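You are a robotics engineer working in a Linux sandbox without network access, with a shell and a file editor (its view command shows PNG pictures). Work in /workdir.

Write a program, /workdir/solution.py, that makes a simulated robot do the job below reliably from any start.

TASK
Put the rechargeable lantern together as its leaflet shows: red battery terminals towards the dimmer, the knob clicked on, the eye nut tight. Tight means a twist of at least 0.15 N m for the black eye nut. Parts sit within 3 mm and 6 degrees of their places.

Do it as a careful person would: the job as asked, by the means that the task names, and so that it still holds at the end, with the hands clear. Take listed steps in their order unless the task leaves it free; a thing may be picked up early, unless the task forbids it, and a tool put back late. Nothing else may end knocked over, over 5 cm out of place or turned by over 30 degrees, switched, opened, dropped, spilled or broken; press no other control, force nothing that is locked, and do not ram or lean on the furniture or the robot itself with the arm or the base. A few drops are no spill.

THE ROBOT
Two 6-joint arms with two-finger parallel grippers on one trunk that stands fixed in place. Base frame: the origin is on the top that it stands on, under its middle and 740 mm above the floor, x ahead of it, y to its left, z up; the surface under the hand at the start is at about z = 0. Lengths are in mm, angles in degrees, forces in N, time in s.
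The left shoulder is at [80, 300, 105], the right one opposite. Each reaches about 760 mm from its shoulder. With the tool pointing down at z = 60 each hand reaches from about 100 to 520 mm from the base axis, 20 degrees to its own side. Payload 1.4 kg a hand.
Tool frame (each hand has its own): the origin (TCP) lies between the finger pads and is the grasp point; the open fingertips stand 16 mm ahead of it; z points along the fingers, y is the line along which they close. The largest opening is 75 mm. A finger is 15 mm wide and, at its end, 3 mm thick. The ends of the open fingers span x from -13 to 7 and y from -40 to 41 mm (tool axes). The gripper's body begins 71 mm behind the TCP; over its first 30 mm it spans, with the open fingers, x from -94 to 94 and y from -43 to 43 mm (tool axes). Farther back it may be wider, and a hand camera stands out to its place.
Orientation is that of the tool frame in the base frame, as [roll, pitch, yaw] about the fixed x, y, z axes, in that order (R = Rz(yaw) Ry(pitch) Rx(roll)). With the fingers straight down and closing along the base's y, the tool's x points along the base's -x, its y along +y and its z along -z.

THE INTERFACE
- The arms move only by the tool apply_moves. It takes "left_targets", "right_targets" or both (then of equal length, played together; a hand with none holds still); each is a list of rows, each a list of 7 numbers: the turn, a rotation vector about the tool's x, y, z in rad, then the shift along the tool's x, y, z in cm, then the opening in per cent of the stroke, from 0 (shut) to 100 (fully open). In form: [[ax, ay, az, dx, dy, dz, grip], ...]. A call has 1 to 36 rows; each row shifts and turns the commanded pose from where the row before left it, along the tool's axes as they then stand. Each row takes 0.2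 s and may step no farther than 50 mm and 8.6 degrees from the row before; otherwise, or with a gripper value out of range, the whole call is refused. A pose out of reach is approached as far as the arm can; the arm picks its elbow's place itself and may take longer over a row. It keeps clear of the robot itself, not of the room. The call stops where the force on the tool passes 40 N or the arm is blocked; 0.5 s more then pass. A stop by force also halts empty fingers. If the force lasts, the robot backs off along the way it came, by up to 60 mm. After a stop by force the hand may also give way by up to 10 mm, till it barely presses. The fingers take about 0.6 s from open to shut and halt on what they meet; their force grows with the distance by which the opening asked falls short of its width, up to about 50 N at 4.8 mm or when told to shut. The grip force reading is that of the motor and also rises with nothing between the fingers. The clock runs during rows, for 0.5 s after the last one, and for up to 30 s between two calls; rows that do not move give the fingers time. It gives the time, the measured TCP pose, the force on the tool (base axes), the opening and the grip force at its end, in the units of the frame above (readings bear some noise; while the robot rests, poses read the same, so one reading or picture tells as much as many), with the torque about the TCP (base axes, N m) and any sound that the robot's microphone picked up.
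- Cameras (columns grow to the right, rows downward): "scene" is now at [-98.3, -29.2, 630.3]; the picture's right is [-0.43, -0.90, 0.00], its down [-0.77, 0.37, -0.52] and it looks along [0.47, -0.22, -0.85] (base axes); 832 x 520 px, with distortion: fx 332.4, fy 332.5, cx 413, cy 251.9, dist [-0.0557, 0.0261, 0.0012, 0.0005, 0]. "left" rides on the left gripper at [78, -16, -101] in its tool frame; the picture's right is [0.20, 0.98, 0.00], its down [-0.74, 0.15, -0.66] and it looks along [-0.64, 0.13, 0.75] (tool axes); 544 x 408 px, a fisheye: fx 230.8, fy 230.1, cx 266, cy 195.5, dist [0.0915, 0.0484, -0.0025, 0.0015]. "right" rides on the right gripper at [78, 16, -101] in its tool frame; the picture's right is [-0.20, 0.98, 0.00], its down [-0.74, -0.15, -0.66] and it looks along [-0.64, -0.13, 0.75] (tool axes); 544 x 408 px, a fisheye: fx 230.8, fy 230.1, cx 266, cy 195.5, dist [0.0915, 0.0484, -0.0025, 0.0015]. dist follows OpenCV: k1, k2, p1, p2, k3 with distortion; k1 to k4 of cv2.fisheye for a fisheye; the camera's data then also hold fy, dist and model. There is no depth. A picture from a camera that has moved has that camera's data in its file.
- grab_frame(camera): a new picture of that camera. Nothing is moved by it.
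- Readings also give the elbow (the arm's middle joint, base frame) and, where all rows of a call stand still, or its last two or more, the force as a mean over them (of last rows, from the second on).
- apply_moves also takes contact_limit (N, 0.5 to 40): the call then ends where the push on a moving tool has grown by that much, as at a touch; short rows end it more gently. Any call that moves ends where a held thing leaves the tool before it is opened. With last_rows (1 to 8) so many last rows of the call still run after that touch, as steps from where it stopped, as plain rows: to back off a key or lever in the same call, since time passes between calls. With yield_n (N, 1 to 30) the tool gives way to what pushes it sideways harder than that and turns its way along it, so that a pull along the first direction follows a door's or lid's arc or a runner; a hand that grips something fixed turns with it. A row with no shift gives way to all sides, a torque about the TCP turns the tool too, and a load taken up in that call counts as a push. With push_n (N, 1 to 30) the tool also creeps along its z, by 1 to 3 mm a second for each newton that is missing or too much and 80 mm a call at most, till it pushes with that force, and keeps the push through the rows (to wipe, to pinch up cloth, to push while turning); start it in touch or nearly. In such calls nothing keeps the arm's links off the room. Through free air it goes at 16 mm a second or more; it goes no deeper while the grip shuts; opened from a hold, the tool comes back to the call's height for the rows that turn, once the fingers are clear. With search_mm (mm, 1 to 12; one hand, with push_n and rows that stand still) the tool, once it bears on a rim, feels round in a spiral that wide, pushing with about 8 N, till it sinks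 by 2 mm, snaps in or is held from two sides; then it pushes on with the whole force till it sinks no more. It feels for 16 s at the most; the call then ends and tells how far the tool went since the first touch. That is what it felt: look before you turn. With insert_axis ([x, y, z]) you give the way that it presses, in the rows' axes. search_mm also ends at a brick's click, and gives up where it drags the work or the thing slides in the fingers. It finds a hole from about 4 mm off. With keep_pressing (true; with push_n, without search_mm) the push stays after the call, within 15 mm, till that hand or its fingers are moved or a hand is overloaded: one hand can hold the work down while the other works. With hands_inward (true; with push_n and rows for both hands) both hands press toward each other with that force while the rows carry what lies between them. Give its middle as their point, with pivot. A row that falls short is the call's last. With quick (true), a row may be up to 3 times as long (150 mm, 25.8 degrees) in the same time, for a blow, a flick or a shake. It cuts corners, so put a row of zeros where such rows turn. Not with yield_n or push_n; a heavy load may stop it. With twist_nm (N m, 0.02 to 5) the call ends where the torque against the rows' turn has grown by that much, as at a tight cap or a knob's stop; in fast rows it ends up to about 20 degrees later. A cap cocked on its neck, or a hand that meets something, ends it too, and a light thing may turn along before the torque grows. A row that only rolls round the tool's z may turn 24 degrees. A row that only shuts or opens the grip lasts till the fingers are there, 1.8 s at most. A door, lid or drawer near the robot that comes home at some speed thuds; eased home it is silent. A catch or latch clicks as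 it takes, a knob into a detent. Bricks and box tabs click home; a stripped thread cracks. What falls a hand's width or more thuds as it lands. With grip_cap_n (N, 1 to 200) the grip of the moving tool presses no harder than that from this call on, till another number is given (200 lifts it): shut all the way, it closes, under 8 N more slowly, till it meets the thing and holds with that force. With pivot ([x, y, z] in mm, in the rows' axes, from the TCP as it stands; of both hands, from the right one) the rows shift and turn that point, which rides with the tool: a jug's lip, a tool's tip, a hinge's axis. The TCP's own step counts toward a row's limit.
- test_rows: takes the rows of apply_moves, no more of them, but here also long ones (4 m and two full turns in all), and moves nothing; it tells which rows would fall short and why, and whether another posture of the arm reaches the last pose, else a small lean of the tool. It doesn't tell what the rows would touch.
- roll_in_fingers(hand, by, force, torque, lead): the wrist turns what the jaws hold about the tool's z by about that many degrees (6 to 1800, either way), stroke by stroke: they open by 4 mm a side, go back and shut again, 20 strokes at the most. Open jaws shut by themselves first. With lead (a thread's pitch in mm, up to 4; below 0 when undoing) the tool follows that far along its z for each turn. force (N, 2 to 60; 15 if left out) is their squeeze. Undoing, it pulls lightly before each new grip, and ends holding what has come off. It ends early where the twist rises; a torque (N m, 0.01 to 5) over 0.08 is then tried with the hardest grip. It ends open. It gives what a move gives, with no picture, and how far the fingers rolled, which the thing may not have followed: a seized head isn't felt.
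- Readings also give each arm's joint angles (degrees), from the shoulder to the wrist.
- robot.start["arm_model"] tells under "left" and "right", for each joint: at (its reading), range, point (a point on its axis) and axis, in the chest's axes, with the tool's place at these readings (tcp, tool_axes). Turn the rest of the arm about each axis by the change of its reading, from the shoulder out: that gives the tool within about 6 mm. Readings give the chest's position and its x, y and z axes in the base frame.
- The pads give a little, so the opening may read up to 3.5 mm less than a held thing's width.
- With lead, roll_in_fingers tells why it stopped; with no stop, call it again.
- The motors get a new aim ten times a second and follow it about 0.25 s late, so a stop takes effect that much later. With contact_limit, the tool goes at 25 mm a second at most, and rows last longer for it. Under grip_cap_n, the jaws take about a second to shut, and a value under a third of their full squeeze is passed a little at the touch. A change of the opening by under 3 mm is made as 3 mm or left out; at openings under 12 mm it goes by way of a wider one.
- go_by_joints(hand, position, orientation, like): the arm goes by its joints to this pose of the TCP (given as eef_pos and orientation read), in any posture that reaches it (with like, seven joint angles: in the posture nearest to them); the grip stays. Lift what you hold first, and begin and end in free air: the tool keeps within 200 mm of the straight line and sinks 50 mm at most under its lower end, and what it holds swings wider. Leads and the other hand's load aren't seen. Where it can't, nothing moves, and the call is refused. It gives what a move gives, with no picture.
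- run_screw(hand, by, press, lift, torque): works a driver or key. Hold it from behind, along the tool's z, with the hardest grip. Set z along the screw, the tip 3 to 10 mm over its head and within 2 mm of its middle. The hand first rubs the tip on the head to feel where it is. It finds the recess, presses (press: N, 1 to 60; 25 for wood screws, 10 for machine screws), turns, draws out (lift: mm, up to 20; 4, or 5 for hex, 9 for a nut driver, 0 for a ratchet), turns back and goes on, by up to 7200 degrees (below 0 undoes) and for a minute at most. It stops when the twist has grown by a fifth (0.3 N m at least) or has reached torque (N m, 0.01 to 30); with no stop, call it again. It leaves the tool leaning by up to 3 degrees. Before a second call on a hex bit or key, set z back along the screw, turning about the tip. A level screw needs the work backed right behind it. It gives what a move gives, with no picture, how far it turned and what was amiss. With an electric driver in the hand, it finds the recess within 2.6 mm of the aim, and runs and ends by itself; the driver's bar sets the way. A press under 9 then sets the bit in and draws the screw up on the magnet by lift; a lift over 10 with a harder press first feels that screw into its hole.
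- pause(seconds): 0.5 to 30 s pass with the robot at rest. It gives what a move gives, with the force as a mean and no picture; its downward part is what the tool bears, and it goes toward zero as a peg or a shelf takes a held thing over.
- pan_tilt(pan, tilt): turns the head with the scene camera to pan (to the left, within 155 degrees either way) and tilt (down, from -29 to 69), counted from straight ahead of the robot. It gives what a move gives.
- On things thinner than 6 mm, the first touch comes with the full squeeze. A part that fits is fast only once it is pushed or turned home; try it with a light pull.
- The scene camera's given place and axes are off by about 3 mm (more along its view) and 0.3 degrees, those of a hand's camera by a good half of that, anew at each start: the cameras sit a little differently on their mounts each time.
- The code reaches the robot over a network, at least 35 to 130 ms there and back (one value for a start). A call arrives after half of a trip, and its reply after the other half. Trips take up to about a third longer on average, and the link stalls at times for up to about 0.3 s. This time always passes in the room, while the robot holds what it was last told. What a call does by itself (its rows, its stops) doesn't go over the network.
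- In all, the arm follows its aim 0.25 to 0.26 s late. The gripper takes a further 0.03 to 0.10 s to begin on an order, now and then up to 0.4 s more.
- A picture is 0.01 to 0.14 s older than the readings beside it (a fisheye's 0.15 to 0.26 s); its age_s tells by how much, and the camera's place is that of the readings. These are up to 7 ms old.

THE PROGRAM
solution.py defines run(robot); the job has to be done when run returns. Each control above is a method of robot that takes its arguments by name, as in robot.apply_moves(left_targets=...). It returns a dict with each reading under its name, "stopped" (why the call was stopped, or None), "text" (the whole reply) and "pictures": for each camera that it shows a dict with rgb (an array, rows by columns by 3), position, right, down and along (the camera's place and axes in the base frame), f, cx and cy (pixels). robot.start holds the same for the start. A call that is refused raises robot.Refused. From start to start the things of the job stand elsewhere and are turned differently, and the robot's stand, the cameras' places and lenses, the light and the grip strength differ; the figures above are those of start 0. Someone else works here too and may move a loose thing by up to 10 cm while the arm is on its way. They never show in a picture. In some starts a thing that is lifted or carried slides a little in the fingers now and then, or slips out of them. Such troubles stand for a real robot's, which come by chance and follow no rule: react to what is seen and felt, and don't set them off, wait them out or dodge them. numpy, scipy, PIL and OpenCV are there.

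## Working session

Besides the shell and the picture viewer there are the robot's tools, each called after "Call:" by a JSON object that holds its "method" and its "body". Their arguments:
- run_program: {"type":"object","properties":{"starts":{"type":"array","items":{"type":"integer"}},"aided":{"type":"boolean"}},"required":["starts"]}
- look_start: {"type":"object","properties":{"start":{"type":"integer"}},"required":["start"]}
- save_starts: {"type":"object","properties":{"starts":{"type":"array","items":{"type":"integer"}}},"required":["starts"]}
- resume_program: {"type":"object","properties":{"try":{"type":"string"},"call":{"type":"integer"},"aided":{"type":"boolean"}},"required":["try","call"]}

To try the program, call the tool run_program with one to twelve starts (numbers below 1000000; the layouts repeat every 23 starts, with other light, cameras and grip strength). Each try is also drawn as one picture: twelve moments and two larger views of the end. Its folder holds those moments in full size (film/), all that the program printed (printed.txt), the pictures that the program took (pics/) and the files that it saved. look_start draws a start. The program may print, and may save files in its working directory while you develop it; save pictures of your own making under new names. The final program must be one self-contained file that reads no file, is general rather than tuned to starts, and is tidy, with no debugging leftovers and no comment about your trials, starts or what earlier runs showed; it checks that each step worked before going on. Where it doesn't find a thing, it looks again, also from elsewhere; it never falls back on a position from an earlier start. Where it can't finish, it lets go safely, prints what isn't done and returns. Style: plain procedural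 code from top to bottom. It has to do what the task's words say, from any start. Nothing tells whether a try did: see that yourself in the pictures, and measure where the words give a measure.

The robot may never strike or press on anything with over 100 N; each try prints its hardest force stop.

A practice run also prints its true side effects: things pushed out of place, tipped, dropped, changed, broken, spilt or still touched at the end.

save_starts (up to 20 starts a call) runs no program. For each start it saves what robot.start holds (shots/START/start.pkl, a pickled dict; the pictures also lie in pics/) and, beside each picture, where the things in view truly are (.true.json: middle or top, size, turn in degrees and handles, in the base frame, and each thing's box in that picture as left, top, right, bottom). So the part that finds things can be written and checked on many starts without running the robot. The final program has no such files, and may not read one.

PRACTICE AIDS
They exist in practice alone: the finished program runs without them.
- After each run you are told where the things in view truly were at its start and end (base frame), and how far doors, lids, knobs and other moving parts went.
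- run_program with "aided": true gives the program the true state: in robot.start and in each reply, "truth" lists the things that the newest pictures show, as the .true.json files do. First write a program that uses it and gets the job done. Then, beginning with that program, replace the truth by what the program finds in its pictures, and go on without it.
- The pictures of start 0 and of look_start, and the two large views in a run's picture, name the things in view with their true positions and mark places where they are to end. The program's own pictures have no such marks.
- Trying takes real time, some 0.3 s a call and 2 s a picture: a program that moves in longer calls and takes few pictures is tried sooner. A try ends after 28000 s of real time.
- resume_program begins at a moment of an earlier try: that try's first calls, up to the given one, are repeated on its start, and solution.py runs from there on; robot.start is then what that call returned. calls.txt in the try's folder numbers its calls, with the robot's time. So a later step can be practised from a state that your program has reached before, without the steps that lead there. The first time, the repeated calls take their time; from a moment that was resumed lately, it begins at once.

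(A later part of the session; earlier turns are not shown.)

```bash
cd /workdir/dev && cat src/80_look* src/90_run*
```

```text
# ---------------------------------------------------------------- looking

def sweep(pans):
    views = []
    for pan in pans:
        call("pan_tilt", pan=pan, tilt=56)
        views.append(scene_view(picture("scene")))
    find_room(views)
    return views


def park(hand, swing=PARKED[0], lean=PARKED[1]):
    """Folds an arm up high, swung about that far inward from straight ahead."""
    postures = grid(np.arange(-140, 31, 10.), [-50, -35, -15, 10, 25], [50, 70, 90], [80], [90], [0])
    postures = postures[joint_room(postures) > 4]
    near, low = clearance(hand, postures, 75, obstacles())
    out = norm(tool_pose(hand, postures)[:, :2, 3] - shoulder(hand)[:2], axis=1)
    rating = 2 * np.minimum(near, 50) + np.minimum(low, 210) - .2 * out - abs(postures[:, :2] - [swing, lean]) @ [1, 3]
    for posture in postures[np.argsort(-rating)[:4]]:
        if abs(posture - true_joints(hand)).max() < 6:
            return
        try:
            return travel(hand, posture)
        except Trouble:
            continue


def survey(names, found=()):
    """Finds parts with the head camera, with the arms held now this way and now that; returns those that never show."""
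    views, found = [], list(found)
    for attempt, (swing, lean) in enumerate([(-120, 10), (-10, 25), (-70, -50), (20, -35)]):
        for hand in HANDS:
            park(hand, swing, lean)
        views = views[-3:] + sweep((-50, 0, 50) if attempt < 2 else (-85, -30, 25, 80))
        found += [find for view in views[3 * (attempt > 0):] for find in candidates(view, names)]
        missing = choose_parts(found, names)
        if not missing:
            break
    find_clutter(views)
    return missing


def look_round(view, name):
    """Fits what a picture shows besides the named part."""
    for part in sorted(parts_on(None), key=lambda part: -RADIUS[part]):
        if part not in (name, things[name]["on"], *fallen) and in_view(view, part):
            (refine if part == "base" and name in fallen else sight)(view, part)
    for part in parts_on("base"):
        if part != name and in_view(view, part) and not carried_with("base"):
            refine(view, part)


def look(hand, name):
    """Takes a picture and fits the named part and others near by; returns whether that one showed."""
    view, body = hand_view(hand, picture(hand)), things[name]["on"] or name
    if name in fallen:
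        shown = refine(view, name, 7)
    else:
        shown = sight(view, body) or body == "base" and refine(view, body, 6) or sight(view, body, far=True)
    if name != body:
        shown = sits(view, name)
        if shown:
            refine(view, name, 5)
    look_round(view, name)
    return shown


def visit(hand, target, visited, slant=0):
    """Takes the hand's camera to a new side of a place."""
    for posture in viewpoints(hand, target, visited, slant)[:3]:
        try:
            travel(hand, posture)
            break
        except Trouble:
            continue
    visited.append(true_joints(hand))


def examine(hand, name):
    """Looks at a part from above: from several sides if the arm is new or the part's turn is not plain."""
    visited, sightings = [], 0
    needed = 1 if arms[hand]["calibrated"] else 5
    while len(visited) < needed + 3:
        visit(hand, middle(name), visited)
        sightings += look(hand, name)
        if sightings >= needed and (things[name]["turn known"] or len(SYMMETRY[KIND[name]]) > 2):
            arms[hand]["calibrated"] = True
            return True
    return False


def calibrate(hand):
    """Calibrates an arm on a large part in easy reach."""
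    if not arms[hand]["calibrated"]:
        examine(hand, min(set(parts_on(None)) - fallen, key=lambda part: reach_error(hand, middle(part), 320) - RADIUS[part]))


def support(hand, views, name, guess):
    """Takes up a guess at where a part is; returns how well its edges and colours then fit these views."""
    assume(name, *guess)
    colours = agreement(views, strewn(name, 1000), located(name)[None], middle(name))[0]
    anew = (hand_view(hand, view) for view in views)
    return min(colours, .05 + colours / 5) + np.mean([merit(fit(view, name, inv(view["pose"]) @ located(name), 5)) for view in anew])


def best_guess(hand, name):
    """Looks round where a part was, three slanted views at a time; returns the last ones and its lie, if it shows."""
    proud = 2.5 * (name in ("knob", "nut"))
    seated = "base", shift(z=proud) @ SEAT[name], SEATED_SPREAD + proud * np.eye(6)[Z]
    aims, visited, views = [middle(name)], [], []
    for last in (False, False, True):
        for _ in range(3):
            visit(hand, aims[-1], visited, -25)
            views.append(hand_view(hand, picture(hand)))
            look_round(views[-1], name)
            weigh_pixels(views[-1], name)
        places = likely_places(views, name, aims[0])
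        guesses = [seated] + [(None, lie_of(views[-3:], name, place), [2, 2, 2, 4, 4, 4]) for place in places]
        scores = [support(hand, views[-3:], name, guess) + .12 * (guess is seated) for guess in guesses]
        guess = guesses[np.argmax(scores)] if max(scores) > .62 else None
        assume(name, *(guess or guesses[1]))
        aims.append(middle(name) if guess else max(places, key=lambda place: norm(place - aims, axis=1).min() > 40))
        if last or guess and norm(aims[-1] - aims[-2]) < 60:
            return views[-3:], guess


def search(hand, name):
    """Finds out how a part lies that may have fallen: in its seat, upright on the table or askew; returns whether it showed."""
    before = things[name]["on"], things[name]["pose"], SEATED_SPREAD
    fallen.add(name)
    assume(name, None, located(name), SEATED_SPREAD)
    calibrate(hand)
    views, guess = best_guess(hand, name)
    assume(name, *(guess or before))
    if guess:
        for view in views:
            refine(hand_view(hand, view), name, 5)
        things[name].update({"seen by": {hand}, "turn known": name in parts_on("base")})
    pose = located(name)
    standing = guess and on_table(name, pose) and pose[Z, Z] > .99
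    if standing:
        assume_on_table(name, shift(*pose[:2, 3]) @ turn(Z, heading(pose)), 2, 5)
    if standing or things[name]["on"]:
        fallen.remove(name)
    return bool(guess)
# ---------------------------------------------------------------- the job

relays = []  # the parts that were set down on the way to their seats
redone = []  # the parts that were taken off their seats again


def nearest_hand(name):
    return min(HANDS, key=lambda hand: reach_error(hand, located(name)[:3, 3], 0) - 150 * arms[hand]["calibrated"])


def loose_parts():
    return [name for name in list(PARTS)[1:] if name not in parts_on("base")]


def locate(name):
    """Makes sure of a part's pose with a hand's camera, searching the table anew if it is not where it was."""
    for searches in range(5):
        if searches or name not in things:
            survey(loose_parts() + ["base"] * (not parts_on("base")))
        if name in fallen and name not in things:
            assume_on_table(name, located("base") @ SEAT[name], 30, 1)
        if name in things:
            hand = nearest_hand(name)
            park(other_hand(hand))
            if name not in fallen and examine(hand, name):
                return
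            if name != "base" and things[name]["seen by"]:
                fallen.add(name)
            if name in fallen and search(hand, name) and (name in fallen or things[name]["on"] or examine(hand, name)):
                return
            mistakes.append((KIND[name], located(name)))
        if searches and name != "base":
            fallen.add(name)
    raise Stuck(f"the {name} does not show")


def take(name, plan):
    """Picks a part up as planned; returns False if the plan has to be made anew."""
    hand, grip, _ = plan
    park(other_hand(hand))
    if arms[hand]["calibrated"]:
        return pick(hand, name, grip)
    if name in fallen or not examine(hand, name):
        calibrate(hand)
    return False


def place_base():
    """Moves the base to where all its seats are in easy reach; returns whether it stands there."""
    locate("base")
    plan = plan_base() if relays.count("base") < 3 and "column" not in parts_on("base") else None
    if plan and take("base", plan):
        put_down(plan[0], "base", plan[2])
        relays.append("base")
    return plan is None


def mount(hand, name):
    """Seats a held part and lets go."""
    pose = seat(hand, name)
    let_go(hand)
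    assume(name, "base", pose, SEATED_SPREAD)
    doubt("base", NUDGE)
    lift(hand, LEAD_IN[name] - LET_GO[name])


def check_seat(name):
    """Looks whether a part sits right, with the hand that is next to it."""
    hand = min(HANDS, key=lambda hand: norm(true_tool(hand)[:3, 3] - middle(name)))
    visit(hand, middle(name), [], -15)
    if not (look(hand, name) or redone.count(name) < 2 and search(hand, name)):
        print(f"The {name} went down into its seat, but does not show there plainly.")
    if name not in parts_on("base"):
        redone.append(name)
        raise Trouble(f"the {name} does not sit right")


def place_part(name):
    """Makes the next move with a part; returns whether it is now in its seat and fast."""
    if not things["base"]["turn known"]:
        locate("base")
    if name not in parts_on("base"):
        if best_seating(name) < EASY / 2 and not place_base():
            return False
        locate(name)
    if name not in parts_on("base"):
        hand, _, goal = plan = plan_righting(name) if name in fallen else plan_part(name, 10 + 14 * relays.count(name))
        if not take(name, plan):
            return False
        if goal is not None:
            put_down(hand, name, plan_rest(hand, name) if name in fallen else goal)
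            relays.append(name)
            return False
        mount(hand, name)
    check_seat(name)
    if name == "knob" and not clicked():
        press_knob()
    if name == "nut":
        tighten()
    return True


def recover():
    """After a mishap: lifts the hands clear, and sets down what they still hold."""
    for hand in HANDS:
        relax(hand)
        for name in parts_on(hand):
            if lost_hold(hand):
                plumb = grid(*located(name)[:2, 3:], range(0, 170, 5))
                things.pop(name)
                assume_on_table(name, shift(*plumb[np.argmax(distance(plumb, obstacles()) > 0)]), 30, 1)
                fallen.update({name} - {"base"})
        if not parts_on(hand) and not arms[hand]["opening"]:
            let_go(hand)
        back_off(hand)
        for name in parts_on(hand):
            put_down(hand, name, plan_rest(hand, name))


def persist(step, *arguments):
    """Repeats a step until it says that it is done, recovering from its mishaps."""
    for hand in HANDS:
        arms[hand]["barred"].clear()
    shaken = False
    for _ in range(18):
        try:
            if shaken:
                recover()
            shaken = False
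            if step(*arguments):
                return
        except Trouble as trouble:
            print(f"Trying again: {trouble}.")
            shaken = True
    raise Stuck("there were too many mishaps")


def withdraw():
    """Leaves the hands empty and clear, as well as that can be done."""
    for _ in range(3):
        try:
            recover()
            break
        except Trouble as trouble:
            print(f"While letting go: {trouble}.")
    for hand in HANDS:
        park(hand)


def run(robot):
    connect(robot)
    to_do = list(PARTS)[1:]
    try:
        found = [find for view in sweep((-50, 0, 50)) for find in candidates(view, PARTS)]
        choose_parts(found, list(PARTS))
        survey(list(PARTS), found)
        persist(place_base)
        while to_do:
            persist(place_part, to_do[0])
            to_do.pop(0)
        print("The lantern is together.")
    except (Trouble, Stuck) as trouble:
        print(f"Stopped, as {trouble}. Not done: {', '.join(to_do)}.")
    withdraw()
```

```bash
cd /workdir/dev && cat src/40_estimate.py src/30_pictures.py
```

```text
# ---------------------------------------------------------------- where the parts and the hands truly are

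# One Kalman filter holds each part's pose error and each arm's errors: six steady joint offsets,
# six that change with the posture, the camera's place on the hand, and the arm's footing.
SLOTS = {hand: np.arange(21) + 21 * index for index, hand in enumerate(HANDS)}
SLOTS.update({name: np.arange(6) + 42 + 6 * index for index, name in enumerate(PARTS)})
UNKNOWNS = 42 + 6 * len(PARTS)
OFFSET_SPREAD = np.array([.8, .8, 1, 2.5, 2, 3])
POSTURE_SPREAD, FOOTING_SPREAD = .2, 2.
CAMERA_SPREAD = np.repeat([1.8, .25], 3)
MID_POSTURE = np.array([0., 4, 99, 78, 90, 0])
SEATED_SPREAD = np.array([.6, .6, 1, .5, .5, 2])
BACKLASH = np.array([.15, .04, .02, .04, .02, .04])  # degrees by which a link trails its motor's reading

covariance = np.zeros((UNKNOWNS, UNKNOWNS))
things = {}  # per part: what it is on (a hand, the base, or None for the table), its pose on that, if its turn is known


def located(name, change=np.zeros(UNKNOWNS)):
    """The pose of a part, or of a hand as its camera has it, with the unknowns changed by so much."""
    own = change[..., SLOTS[name]]
    if name in HANDS:
        errors = arms[name]["errors"] + own
        tool = tool_pose(name, arms[name]["joints"] + errors[..., :6] + errors[..., 6:12])
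        return shift(own[..., 18], own[..., 19]) @ tool @ twist(errors[..., 12:18])
    pose, parent = things[name]["pose"] @ twist(own), things[name]["on"]
    return located(parent, change) @ pose if parent else pose


def offsets(hand):
    return arms[hand]["errors"][:6] + arms[hand]["errors"][6:12]


def true_joints(hand):
    return arms[hand]["joints"] + offsets(hand)


def true_tool(hand):
    return tool_pose(hand, true_joints(hand))


def read_joints(hand, tool):
    return arm_joints(hand, shift(*footing(hand)) @ tool)


def note_joints(hand, tool):
    """Takes a new reading, which the links trail; the offsets that depend on the posture fade as the arm travels."""
    read, slots = read_joints(hand, tool), SLOTS[hand][6:12]
    joints = np.clip(arms[hand]["trail"], read - BACKLASH, read + BACKLASH)
    kept = np.exp(-max(0, abs(joints - arms[hand]["joints"]).max() - .1) / 60)
    arms[hand].update(joints=joints, trail=joints)
    arms[hand]["errors"][6:12] *= kept
    covariance[slots] *= kept
    covariance[:, slots] *= kept
    covariance[slots, slots] += POSTURE_SPREAD ** 2 * (1 - kept ** 2)


def doubt(name, spread):
    covariance[SLOTS[name], SLOTS[name]] += np.square(spread)


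def doubt_offsets(hand):
    """Doubts an arm's joint offsets, and its footing with them: in mid posture the tool is about where it is read."""
    slope = (tool_pose(hand, MID_POSTURE + 1e-3 * np.eye(6)) - tool_pose(hand, MID_POSTURE))[:, :3, 3] / 1e-3
    ways = OFFSET_SPREAD[:, None] * np.c_[np.eye(6), np.zeros((6, 12)), slope * [-1, -1, 0]]
    covariance[np.ix_(SLOTS[hand], SLOTS[hand])] += ways.T @ ways


def assume(name, parent, pose, spread):
    """Starts a part's estimate anew."""
    things[name] = {"turn known": False, "seen by": (), **things.get(name, {}), "on": parent, "pose": pose}
    covariance[SLOTS[name]] = covariance[:, SLOTS[name]] = 0
    doubt(name, spread)


def assume_on_table(name, pose, spread, turn_spread):
    up = abs(pose[Z, :3])
    assume(name, None, pose, np.r_[spread * (1 - up) + .1, turn_spread * up + .1])


def respin(name, degrees):
    """Turns a part's estimate about its own axis, and takes that turn as roughly known."""
    slots, spin = SLOTS[name], np.kron(np.eye(2), turn(Z, -degrees)[:3, :3])
    spin[5] = 0
    covariance[slots] = spin @ covariance[slots]
    covariance[:, slots] = covariance[:, slots] @ spin.T
    doubt(name, [0, 0, 0, 0, 0, 6])
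    things[name].update({"pose": things[name]["pose"] @ turn(Z, degrees), "turn known": True})


def parts_on(parent):
    return [name for name, thing in things.items() if thing["on"] == parent]


def carried_with(name):
    """The parts that count as one body with the base, once the deck hides its inside."""
    return [part for part in parts_on(name) if KIND[part] != "battery"] if "deck" in parts_on(name) else []


def shape_of(name):
    """The shape to fit, with its seams."""
    def own(part):
        detailed = KIND[part] in DETAILED and things[part]["turn known"] and not carried_with(part)
        return (DETAILED if detailed else PLAIN)[KIND[part]]

    shapes = [own(name)] + [(*posed(things[part]["pose"], own(part)), own(part)[2]) for part in carried_with(name)]
    firsts = np.cumsum([0] + [len(shape[0]) for shape in shapes])
    return *join(*shapes), np.concatenate([shape[2] + [first, 0, first] for shape, first in zip(shapes, firsts)])


def whole_shape(name):
    return join(PLAIN[KIND[name]], *[posed(things[part]["pose"], PLAIN[KIND[part]]) for part in parts_on(name)])


def middle(name):
    return moved(located(name), np.array([[0, 0, min(HEIGHT[name], 60) / 2]]))[0]


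def camera_pose(picture):
    return np.r_[np.c_[picture["right"], picture["down"], picture["along"], picture["position"]], [[0, 0, 0, 1]]]


def hand_view(hand, picture):
    """A hand camera's picture with its colour classes, and where neither fingers nor load hide the scene."""
    arm = arms[hand]
    arm["trail"] = picture.get("joints", arm["joints"])
    note_joints(hand, camera_pose(picture) @ inv(arm["mount"]))
    view = {**picture, **colour_classes(hand, picture["rgb"])}
    view.update(camera=hand, joints=arm["joints"], pose=located(hand) @ arm["mount"])
    view["hand"] = posed(inv(view["pose"]) @ true_tool(hand), hand_shape(arm["gap"]))
    load = [posed(inv(view["pose"]) @ located(name), whole_shape(name)) for name in parts_on(hand)]
    view["clear"] = cv2.blur(np.float32(render(view, join(view["hand"], *load)[0])[0] < 0), (5, 5))
    return view


def neighbours(view, name):
    """The shapes, in the camera's frame, that may hide a part or show behind it."""
    def cone(part):
        centre = moved(inv(view["pose"]) @ located(part), np.array([[0, 0, HEIGHT[part] / 2]]))[0]
        return centre / norm(centre), np.arcsin(min(1, np.hypot(RADIUS[part], HEIGHT[part] / 2) / norm(centre)))

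    axis, width = cone(name)
    others = [part for part in things if part not in [name, *carried_with(name)]]
    near = [part for part in others if np.arccos(min(1, cone(part)[0] @ axis)) < width + cone(part)[1]]
    return [view["hand"]] + [posed(inv(view["pose"]) @ located(part), PLAIN[KIND[part]]) for part in near]


def expected(view, name, change):
    """A part's pose in the camera's frame, how that follows the unknowns, and its covariance."""
    changes = change + np.r_[np.zeros((1, UNKNOWNS)), 1e-3 * np.eye(UNKNOWNS)]
    local = inv(located(view["camera"], changes) @ arms[view["camera"]]["mount"]) @ located(name, changes)
    slope = untwist(inv(local[0]) @ local[1:]).T / 1e-3
    ray = inv(local[0])[:3, 3]
    size = max(RADIUS[name], HEIGHT[name] / 2)
    shape_error = block_diag(np.eye(3) * (.1 + norm(ray) / 1500) ** 2 + np.outer(ray, ray) * (.15 / size) ** 2,
                             np.eye(3) * (.1 + 12 / size) ** 2)
    return local[0], slope, slope @ covariance @ slope.T + shape_error


def robust_step(rows, off, sure, reach, prior, ahead, step):
    """The change that best closes the gaps to the edges found, heeding those less that disagree; and what it then knows."""
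    for width in np.geomspace(reach, max(.5, reach / 3), 6):
        weight = sure / (1 + ((off - rows @ step) / width) ** 2) ** 2 / max(.6, width / 2) ** 2
        knowledge = rows.T @ (rows * weight[:, None]) + prior
        step = np.linalg.solve(knowledge, rows.T @ (off * weight) - prior @ ahead)
    return step, knowledge


def align_camera(hand, picture):
    """Measures how a camera sits on its hand by the outline of the open fingers."""
    def seen(errors, along):
        edge = np.array([np.interp(along, range(len(FINGER_OUTLINE)), column) for column in FINGER_OUTLINE.T]).T
        points = np.concatenate([(edge + [0, arms[hand]["gap"] / 2, 0]) * [1, side, 1] for side in (1, -1)])
        return pixels(view, moved(inv(twist(errors) @ arms[hand]["mount"]), points))

    view, errors = {**picture, **colour_classes(hand, picture["rgb"])}, np.zeros(6)
    along = grid(range(len(FINGER_OUTLINE) - 1), np.arange(.1, 1, .1)).sum(1)
    sides = np.tile([[PAINT["steel"]], [PAINT["table"]]], 2 * len(along))
    for reach in (9, 6, 4, 2.5, 1.5):
        uv = seen(errors, along)
        tangent = (seen(errors, along + 1e-3) - uv) * np.repeat([1, -1], len(along))[:, None]
        outward = tangent[:, ::-1] * [-1, 1] / norm(tangent, axis=1, keepdims=True)
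        off, sure = find_edges(view, uv, outward, sides, reach)
        rows = ((seen(errors + 1e-3 * np.eye(6), along) - uv) * outward).sum(2).T / 1e-3
        step, knowledge = robust_step(rows, off, sure, reach, np.diag(CAMERA_SPREAD ** -2), errors, np.zeros(6))
        errors = errors + step
    if np.mean((abs(off - rows @ step) < .7) & (sure > .25)) > .65:
        slots = SLOTS[hand][12:18]
        arms[hand]["errors"][12:18] = errors
        covariance[np.ix_(slots, slots)] = inv(knowledge) + np.diag([.4, .4, .4, .05, .05, .05]) ** 2


def fit(view, name, guess, reach):
    """Draws a part's edges onto the picture's, from a guess in the camera's frame; None if too few show."""
    shape, others = shape_of(name), neighbours(view, name)
    local, change, bias = guess, np.zeros(UNKNOWNS), 0
    nudges = twist(1e-3 * np.eye(6))
    for reach in np.geomspace(reach, 1.5, 3 + int(reach / 2.5)):
        pose, slope, spread = expected(view, name, change)
        ahead = slope @ change + untwist(inv(pose) @ local)
        points, outward, sides, rim = outline(view, shape, local, others)
        if len(points) < 12:
            return None
        uv = pixels(view, moved(local, points))
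        off, sure = find_edges(view, uv, outward, sides, reach)
        rows = np.c_[((pixels(view, moved(local @ nudges, points)) - uv) * outward).sum(2).T / 1e-3, rim]
        prior = block_diag(inv(spread), 1 / .25 ** 2)
        step, knowledge = robust_step(rows, off, sure, reach, prior, np.r_[ahead, 0], np.r_[np.zeros(6), bias])
        local, bias, ahead = local @ twist(step[:6]), step[6], ahead + step[:6]
        gain = covariance @ slope.T @ inv(spread)
        change = gain @ ahead
    plain = COLOUR[sides[0]] != COLOUR[sides[1]]
    agrees = (abs(off - rows @ step) < 1.2) & (sure > .25)
    return {"local": local, "change": change, "learnt": gain @ (spread - inv(knowledge)[:6, :6]) @ gain.T,
            "surprise": ahead @ inv(spread) @ ahead, "quality": (agrees & plain).sum() / (plain.sum() + 6)}


def merit(result):
    return result["quality"] - result["surprise"] / 150 if result else 0


def accept(view, result):
    covariance[:] -= (result["learnt"] + result["learnt"].T) / 2
    for hand in HANDS:
        arms[hand]["errors"] += result["change"][SLOTS[hand]]
    for name, thing in things.items():
        thing["pose"] = thing["pose"] @ twist(result["change"][SLOTS[name]])
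    view["pose"] = located(view["camera"]) @ arms[view["camera"]]["mount"]


def marked_turn(view, name, local):
    """By how much the base or the deck must turn for its marks to lie where they show; None if another turn may fit too."""
    turns, score, hidden = np.arange(-180, 180, 1.5), 0, 0
    if inv(local)[Z, 3] < (.55 if name == "deck" or parts_on(name) else .76) * norm(local[:3, 3]):
        return None
    for part in carried_with(name) or [name] + parts_on(name):
        pose = local @ turn(Z, turns) @ inv(located(name)) @ located(part)
        for colour, *place in MARKS.get(KIND[part], ()):
            uv = pixels(view, moved(pose, place + grid([-2, 0, 2], [-2, 0, 2], [0])))
            score = score + (sample(view[colour], uv) * sample(view["clear"], uv)).mean(1) ** .5
            hidden = np.maximum(hidden, 1 - sample(view["clear"], uv).mean(1))
    best = score.argmax()
    rival = (score + .6 * hidden)[abs((turns - turns[best] + 180) % 360 - 180) > 30].max()
    return turns[best] if score[best] > max(.9, rival + .2) else None


def taken_places(name):
    return [(located(part)[:3, 3], .8 * RADIUS[part]) for part in parts_on(None) if part != name and things[part]["seen by"]]


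def sight(view, name, far=False):
    """Finds a part on the table in a hand's picture, near its expected place or far round it."""
    local, _, spread = expected(view, name, np.zeros(UNKNOWNS))
    reach = 130 if far else 4 + 3 * np.sqrt(np.trace(spread[:3, :3]))
    boxy, turns = name in BOXY, (0,)
    if boxy:
        turns = np.arange(0, 360, 20) if far or not things[name]["turn known"] else (-8, 0, 8)
    step = max(1.5, min(RADIUS[name] / 5, reach / 3), reach / 28)
    score, pose = match(view, whole_shape(name), MAIN_COLOUR[name], located(name), reach, step, turns, taken_places(name))
    if score < .3:
        return False
    guess, before = inv(view["pose"]) @ pose, (dict(things[name]), covariance.copy())
    pixel_reach = np.clip(3 + np.radians(np.sqrt(np.trace(spread[3:, 3:]))) * HEIGHT[name] * view["f"] / norm(local[:3, 3]), 4, 16)
    # A part may have been moved since another camera saw it, so no single one settles the arm's bearings.
    if view["camera"] not in things[name]["seen by"]:
        doubt(name, norm((pose - located(name))[:3, 3]) * np.array([1, 1, 0, 0, 0, 0]))
    if boxy and not things[name]["turn known"]:
        respin(name, heading(inv(located(name)) @ pose))
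    result = None if far else fit(view, name, guess, pixel_reach)
    # What surprises has been moved; where that does not explain it either, the arm is not where it was thought to be.
    if far or result and result["surprise"] > 30:
        things[name]["turn known"] &= boxy or bool(norm((pose - located(name))[:3, 3]) < 8)
        assume_on_table(name, pose, 15, 10)
        result = fit(view, name, guess, pixel_reach)
    if result and result["surprise"] > 30 and result["quality"] > .8:
        doubt_offsets(view["camera"])
        result = fit(view, name, guess, pixel_reach)
    if result and name in DETAILS and not (parts_on(name) and things[name]["turn known"]):
        degrees = marked_turn(view, name, result["local"])
        if degrees is not None and (abs(degrees) > 10 or not things[name]["turn known"]):
            respin(name, degrees)
            result = fit(view, name, result["local"] @ turn(Z, degrees), 3)
    if not result or result["quality"] < .5 or result["surprise"] > 40:
        things[name], covariance[:] = before
        return False
    accept(view, result)
    things[name]["seen by"] = {view["camera"], *things[name]["seen by"]}
    room["clutter"] = [piece for piece in room["clutter"] if distance(middle(name), [piece]) > 0]
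    return True


def refine(view, name, reach=4):
    """Fits a part that is held or already in place, from where it is expected."""
    result = fit(view, name, inv(view["pose"]) @ located(name), reach)
    if not result or result["quality"] < .45 or result["surprise"] > 30:
        return False
    accept(view, result)
    return True


def sits(view, name):
    """Whether a part on the base shows within the allowed play of its place."""
    before = covariance.copy()
    doubt(name, [1.5, 1.5, 2, 2.5, 2.5, 2.5])
    result = fit(view, name, inv(view["pose"]) @ located(name), 6)
    covariance[:] = before
    if merit(result) < (.72 if name in BOXY else .45):
        return False
    error = result["change"][SLOTS[name]]
    return norm(error[:3]) < 3 and norm(error[3:5]) < 6


def in_view(view, name):
    centre = moved(inv(view["pose"]), middle(name)[None])
    return norm(centre) < 360 and centre[0, Z] > .55 * norm(centre) and sample(view["clear"], pixels(view, centre))[0] > .5
# ---------------------------------------------------------------- pictures

table_shades = {}


def pixels(view, points):
    """Where points in the camera's frame fall in its picture."""
    x, y, z = np.moveaxis(points, -1, 0)
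    k = view["dist"]
    if view["model"] == "fisheye":
        off = np.hypot(x, y) + 1e-9
        angle = np.arctan2(off, z)
        scale = angle * np.polyval([*k[3::-1], 1], np.minimum(angle, 1.5) ** 2) / off
        u, v = x * scale, y * scale
    else:
        x, y = x / np.maximum(z, 1), y / np.maximum(z, 1)
        r2 = np.minimum(x * x + y * y, 3)
        scale = 1 + r2 * (k[0] + r2 * (k[1] + r2 * k[4])) + 2 * (k[2] * y + k[3] * x).clip(-.01, .01)
        u, v = x * scale + k[3] * r2, y * scale + k[2] * r2
    return np.stack([u * view["f"] + view["cx"], v * view["fy"] + view["cy"]], -1)


def rays(view, uv):
    """The unit rays through these pixels, in the camera's frame."""
    focal, centre = np.array([view["f"], view["fy"]]), np.array([view["cx"], view["cy"]])
    flat = (uv - centre) / focal
    if view["model"] == "fisheye":
        off = norm(flat, axis=-1, keepdims=True) + 1e-9
        angles = np.linspace(0, 1.5, 300)
        angle = np.interp(off, angles * np.polyval([*view["dist"][3::-1], 1], angles ** 2), angles)
        return np.concatenate([np.sin(angle) * flat / off, np.cos(angle)], -1)
    ray = np.concatenate([flat, np.ones_like(flat[..., :1])], -1)
    for _ in range(5):
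        ray[..., :2] += (uv - pixels(view, ray * 100)) / focal
    return ray / norm(ray, axis=-1, keepdims=True)


def sample(image, uv):
    """The image at these pixels, and 0 beyond its border."""
    flat = np.float32(uv).reshape(-1, 2).clip(-9, 9999)
    padded = np.resize(flat, (len(flat) // 1000 + 1, 1000, 2))
    values = cv2.remap(image, padded, None, cv2.INTER_LINEAR)
    return values.reshape((-1,) + image.shape[2:])[:len(flat)].reshape(uv.shape[:-1] + image.shape[2:])


def colour_classes(camera, rgb):
    """How much each pixel is of each colour, whatever the light; the green table is the grey card."""
    image = rgb.astype(np.float32)
    r, g, b = image.transpose(2, 0, 1)
    bare = image[g > np.maximum(1.15 * np.sqrt(r * b) + 3, .9 * np.maximum(r, b))]
    shades = table_shades.setdefault(camera, [])
    shades.append(np.r_[np.median(bare, 0) * len(bare), len(bare)] if len(bare) else np.r_[100, 127, 97, 1])
    total = np.sum(shades, 0)
    image *= np.float32([100, 127, 97] / total[:3] * total[3])
    r, g, b = cv2.GaussianBlur(image, (0, 0), .6).transpose(2, 0, 1)
    warm, sunny, light = (r - g) / (r + g + 12), (g - b) / (g + b + 12), (r + g + b) / 3
    blue = ramp(sunny, 0, -.18) * ramp(warm + 4 * sunny, 0, -.1) * ramp(light, 12, 25)
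    red = ramp(warm, .08, .3) * ramp(sunny, .5, .3) * (1 - blue)
    yellow = ramp(sunny, .22, .42) * ramp(warm, -.06, .02) * ramp(warm, .45, .3) * ramp(light, 35, 55)
    table = ramp((sunny - warm) / 2, .045, .095) * (1 - yellow)
    plain = (1 - red) * (1 - blue) * (1 - yellow)
    black = ramp(light, 75, 45) * plain * np.maximum(1 - table, ramp(light, 45, 30))
    green = ramp(-warm, .13, .24) * ramp(sunny, .08, .16) * ramp(light, 20, 35)
    return {
        "image": image, "red": red, "yellow": yellow, "blue": blue, "table": table, "steel": plain * (1 - table),
        "black": black, "green": green, "dark": np.maximum(black, green),
        "white": ramp(light, 85, 150) * (1 - red) * (1 - table) * (1 - blue),
        "glass": ramp(sunny, .115, .07) * ramp(light, 60, 90) * (1 - red) * (1 - blue),
        "hole": ramp(r / (cv2.blur(r, (15, 15)) + 5), .7, .35),
        "pale": ramp(g - cv2.blur(g, (15, 15)), 5, 50)}


def normals(faces):
    return np.cross(faces[:, 2] - faces[:, 0], faces[:, 3] - faces[:, 1])


def cast(faces, directions):
    """The nearest face that each ray from the origin meets (or -1), and its distance."""
    normal = normals(faces)
    offset = (normal * faces[:, 0]).sum(1)
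    facing = np.flatnonzero(offset < 0)
    walls = np.float32(np.cross(faces[facing], np.roll(faces[facing], -1, 1)))
    within = np.ones((len(directions), len(facing)), bool)
    for side in range(4):
        within &= np.float32(directions) @ walls[:, side].T <= 0
    ray, hit = np.nonzero(within)
    hit = facing[hit]
    distance = offset[hit] / np.minimum((normal[hit] * directions[ray]).sum(1), -1e-9)
    order = np.argsort(-distance)
    face, depth = np.full(len(directions), -1), np.full(len(directions), np.inf)
    face[ray[order]], depth[ray[order]] = hit[order], distance[order]
    return face, depth


def render(view, faces):
    """A coarse cast for the whole picture: for each pixel the face that shows (or -1), and its distance."""
    height, width = view["rgb"].shape[:2]
    lattice = grid(np.arange(1.5, height + 1, 4), np.arange(1.5, width + 1, 4))[:, ::-1]
    coarse = np.reshape(cast(faces, rays(view, lattice)), (2, (height + 3) // 4, -1))
    face, depth = coarse.repeat(4, 1).repeat(4, 2)[:, :height, :width]
    return np.int32(face), np.float32(depth.clip(0, 1e4))


def stencil(view, shape, pose):
    """Points of a shape that the camera sees, by colour class, and points just round its outline."""
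    faces, paint = posed(inv(view["pose"]) @ pose, shape)
    uv = pixels(view, faces.reshape(-1, 3))
    low, high = uv.min(0), uv.max(0)
    pad = 2 + .14 * (high - low)
    directions = rays(view, grid(*np.linspace(low - pad, high + pad, 36).T))
    face, depth = cast(faces, directions)
    beside, near = (minimum_filter(depth.reshape(36, 36), size).ravel() for size in (3, 7))
    colour = np.where(face >= 0, COLOUR[paint[face]], np.where(np.isinf(beside) & np.isfinite(near), "around", "blank"))
    points = moved(view["pose"], directions * np.where(face >= 0, depth, np.minimum(near, 1e4))[:, None])
    return {name: points[colour == name] for name in sorted(set(colour) - {"blank", "hole"})}


def likeness(view, groups, main_colour, shifts):
    """How well a stencil agrees with the picture at each of these shifts, from 0 to 1."""
    inside, total, around, shown = 0, 1e-9, 0, 1
    for colour, points in groups.items():
        weight = len(points) ** .5
        points = points[np.linspace(0, len(points) - 1, min(len(points), int(6 + 2 * weight))).astype(int)]
        uv = pixels(view, moved(inv(view["pose"]), points + shifts[:, None]))
        clear = sample(view["clear"], uv)
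        seen = clear.sum(1) + 1e-9
        if colour == "around":
            fits = (1 - sample(view[main_colour], uv)) * (.6 + .4 * sample(view["table"], uv))
            around = (fits * clear).sum(1) / seen
        else:
            inside += weight * (sample(view[colour], uv) * clear).sum(1) / len(points)
            total += weight * seen / len(points)
        if colour in ("around", main_colour):
            shown = shown * ramp(seen / len(points), .15, .6)
    return inside / total * around * shown + np.zeros(len(shifts))


def match(view, shape, main_colour, pose, reach, step, turns=(0,), taken=()):
    """The best likeness of a shape on the table within reach of a pose, and the pose that gives it."""
    best = (-1, pose)
    for _ in range(3):
        line = np.arange(-int(reach / step), int(reach / step) + 1) * step
        shifts = grid(line, line, [0])
        shifts = shifts[norm(shifts, axis=1) <= reach + 1e-6]
        free = np.ones(len(shifts))
        for place, room in taken:
            free *= norm((pose[:3, 3] + shifts - place)[:, :2], axis=1) > room
        best = (-1, pose)
        for degrees in turns:
            turned = shift(*pose[:3, 3]) @ turn(Z, degrees) @ shift(*-pose[:3, 3]) @ pose
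            scores = likeness(view, stencil(view, shape, turned), main_colour, shifts) * free
            if scores.max() > best[0]:
                best = scores.max(), shift(*shifts[scores.argmax()]) @ turned
        if best[0] < .15:
            break
        pose, reach, step = best[1], 1.5 * step, step / 2
        if len(turns) > 1:
            turns = np.array([-.5, 0, .5]) * (turns[1] - turns[0])
    return best


def outline(view, shape, local, others):
    """Points along the edges of a shape that should show, with the paints on their two sides."""
    faces, paint = posed(local, shape)
    facing = (normals(faces) * faces[:, 0]).sum(1) < 0
    face, side, beyond = shape[2].T
    keep = facing[face] & (COLOUR[paint[face]] != "blank") & (~facing[beyond] | (paint[face] < paint[beyond]))
    face, side = face[keep], side[keep]
    a, b = faces[face, side], faces[face, (side + 1) % 4]
    lengths = norm(pixels(view, a) - pixels(view, b), axis=1).clip(1e-6, 300)
    ends = np.r_[0, np.cumsum(lengths)]
    along = np.arange(.5, ends[-1], max(1.5, ends[-1] / 900))
    edge = np.searchsorted(ends, along) - 1
    share = (along - ends[edge]) / lengths[edge]
    share = share / (share + (1 - share) * (norm(b, axis=1) / norm(a, axis=1))[edge])
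    points = a[edge] + (b - a)[edge] * share[:, None]
    uv, far = pixels(view, points), norm(points, axis=1)
    tangent = pixels(view, points + (b - a)[edge] * 1e-3) - uv
    outward = tangent[:, ::-1] * [-1, 1] / (norm(tangent, axis=1, keepdims=True) + 1e-12)
    all_faces, all_paint = join((faces, paint), *others)
    hit, depth = cast(all_faces, rays(view, np.concatenate([uv + off * outward for off in (-.15, .15, -1.2, 1.2)])))
    hit, depth = hit.reshape(4, -1), depth.reshape(4, -1)
    sides = np.append(all_paint, PAINT["table"])[hit]
    keep = (abs(depth[0] - far) < 12) & (depth[:2].max(0) > far - 2) & (sides[0] == paint[face[edge]]) & (sides[0] != sides[1])
    broad = np.where(COLOUR[sides[0]] == COLOUR[sides[1]], sides[2:] == sides[:2], COLOUR[sides[2:]] == COLOUR[sides[:2]])
    keep &= broad.all(0) & (sides[1] != PAINT["finger"])
    keep &= (uv > 5).all(1) & (uv < np.array(view["rgb"].shape[1::-1]) - 6).all(1) & (points[:, Z] > .3 * far)
    rim = (hit[1] < 0) | (hit[1] >= len(faces))
    return moved(inv(local), points[keep]), outward[keep], sides[:2, keep], rim[keep]


def find_edges(view, uv, outward, sides, reach):
    """How far out from each point its edge lies in the picture, in pixels, and how sure that is."""
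    def falling(profile, width):
        return -gaussian_filter1d(profile, width, axis=1, order=1, mode="nearest")

    offsets = np.arange(-reach - 4, reach + 4.1, .5)
    lines = uv[:, None] + offsets[:, None] * outward[:, None]
    lines = np.stack([lines + across * (outward[:, ::-1] * [-1, 1])[:, None] for across in (-1, 0, 1)])
    rgb, row = sample(view["image"], lines).mean(0), np.arange(len(uv))
    inner, outer = COLOUR[sides]
    profile = np.zeros(rgb.shape[:2])
    for colour in sorted((set(inner) | set(outer)) - {"table", "blank"}):
        profile += sample(view[colour], lines).mean(0) * (1. * (inner == colour) - (outer == colour))[:, None]
    shaded = inner == outer
    profile[shaded] = (rgb.mean(2) * np.sign(BRIGHTNESS[sides[0]] - BRIGHTNESS[sides[1]])[:, None] / 90)[shaded]
    fall = falling(profile, 1.6)
    vague = VAGUE[sides[0]] & ~shaded
    fall[vague] = (fall.clip(0) + .45 * norm(falling(rgb, 1.6), axis=2) / (rgb.mean(2) + 30))[vague]
    fall *= (fall >= np.roll(fall, 1, 1)) & (fall > np.roll(fall, -1, 1)) & (abs(offsets) <= reach + .5)
    at = np.argmax(fall * np.exp(-.5 * (offsets / reach) ** 2), 1).clip(7, len(offsets) - 8)
    sure = ramp(fall[row, at], .012, .07) * np.where(shaded, .3, 1)
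    fall = falling((rgb * (rgb[row, at - 4] - rgb[row, at + 4])[:, None]).sum(2), 1.2)
    at += np.argmax(fall[row[:, None], at[:, None] + np.arange(-3, 4)], 1) - 3
    before, peak, after = (fall[row, at + step] for step in (-1, 0, 1))
    return offsets[at] + np.clip(.25 * (before - after) / np.minimum(before - 2 * peak + after, -1e-6), -.5, .5), sure
```

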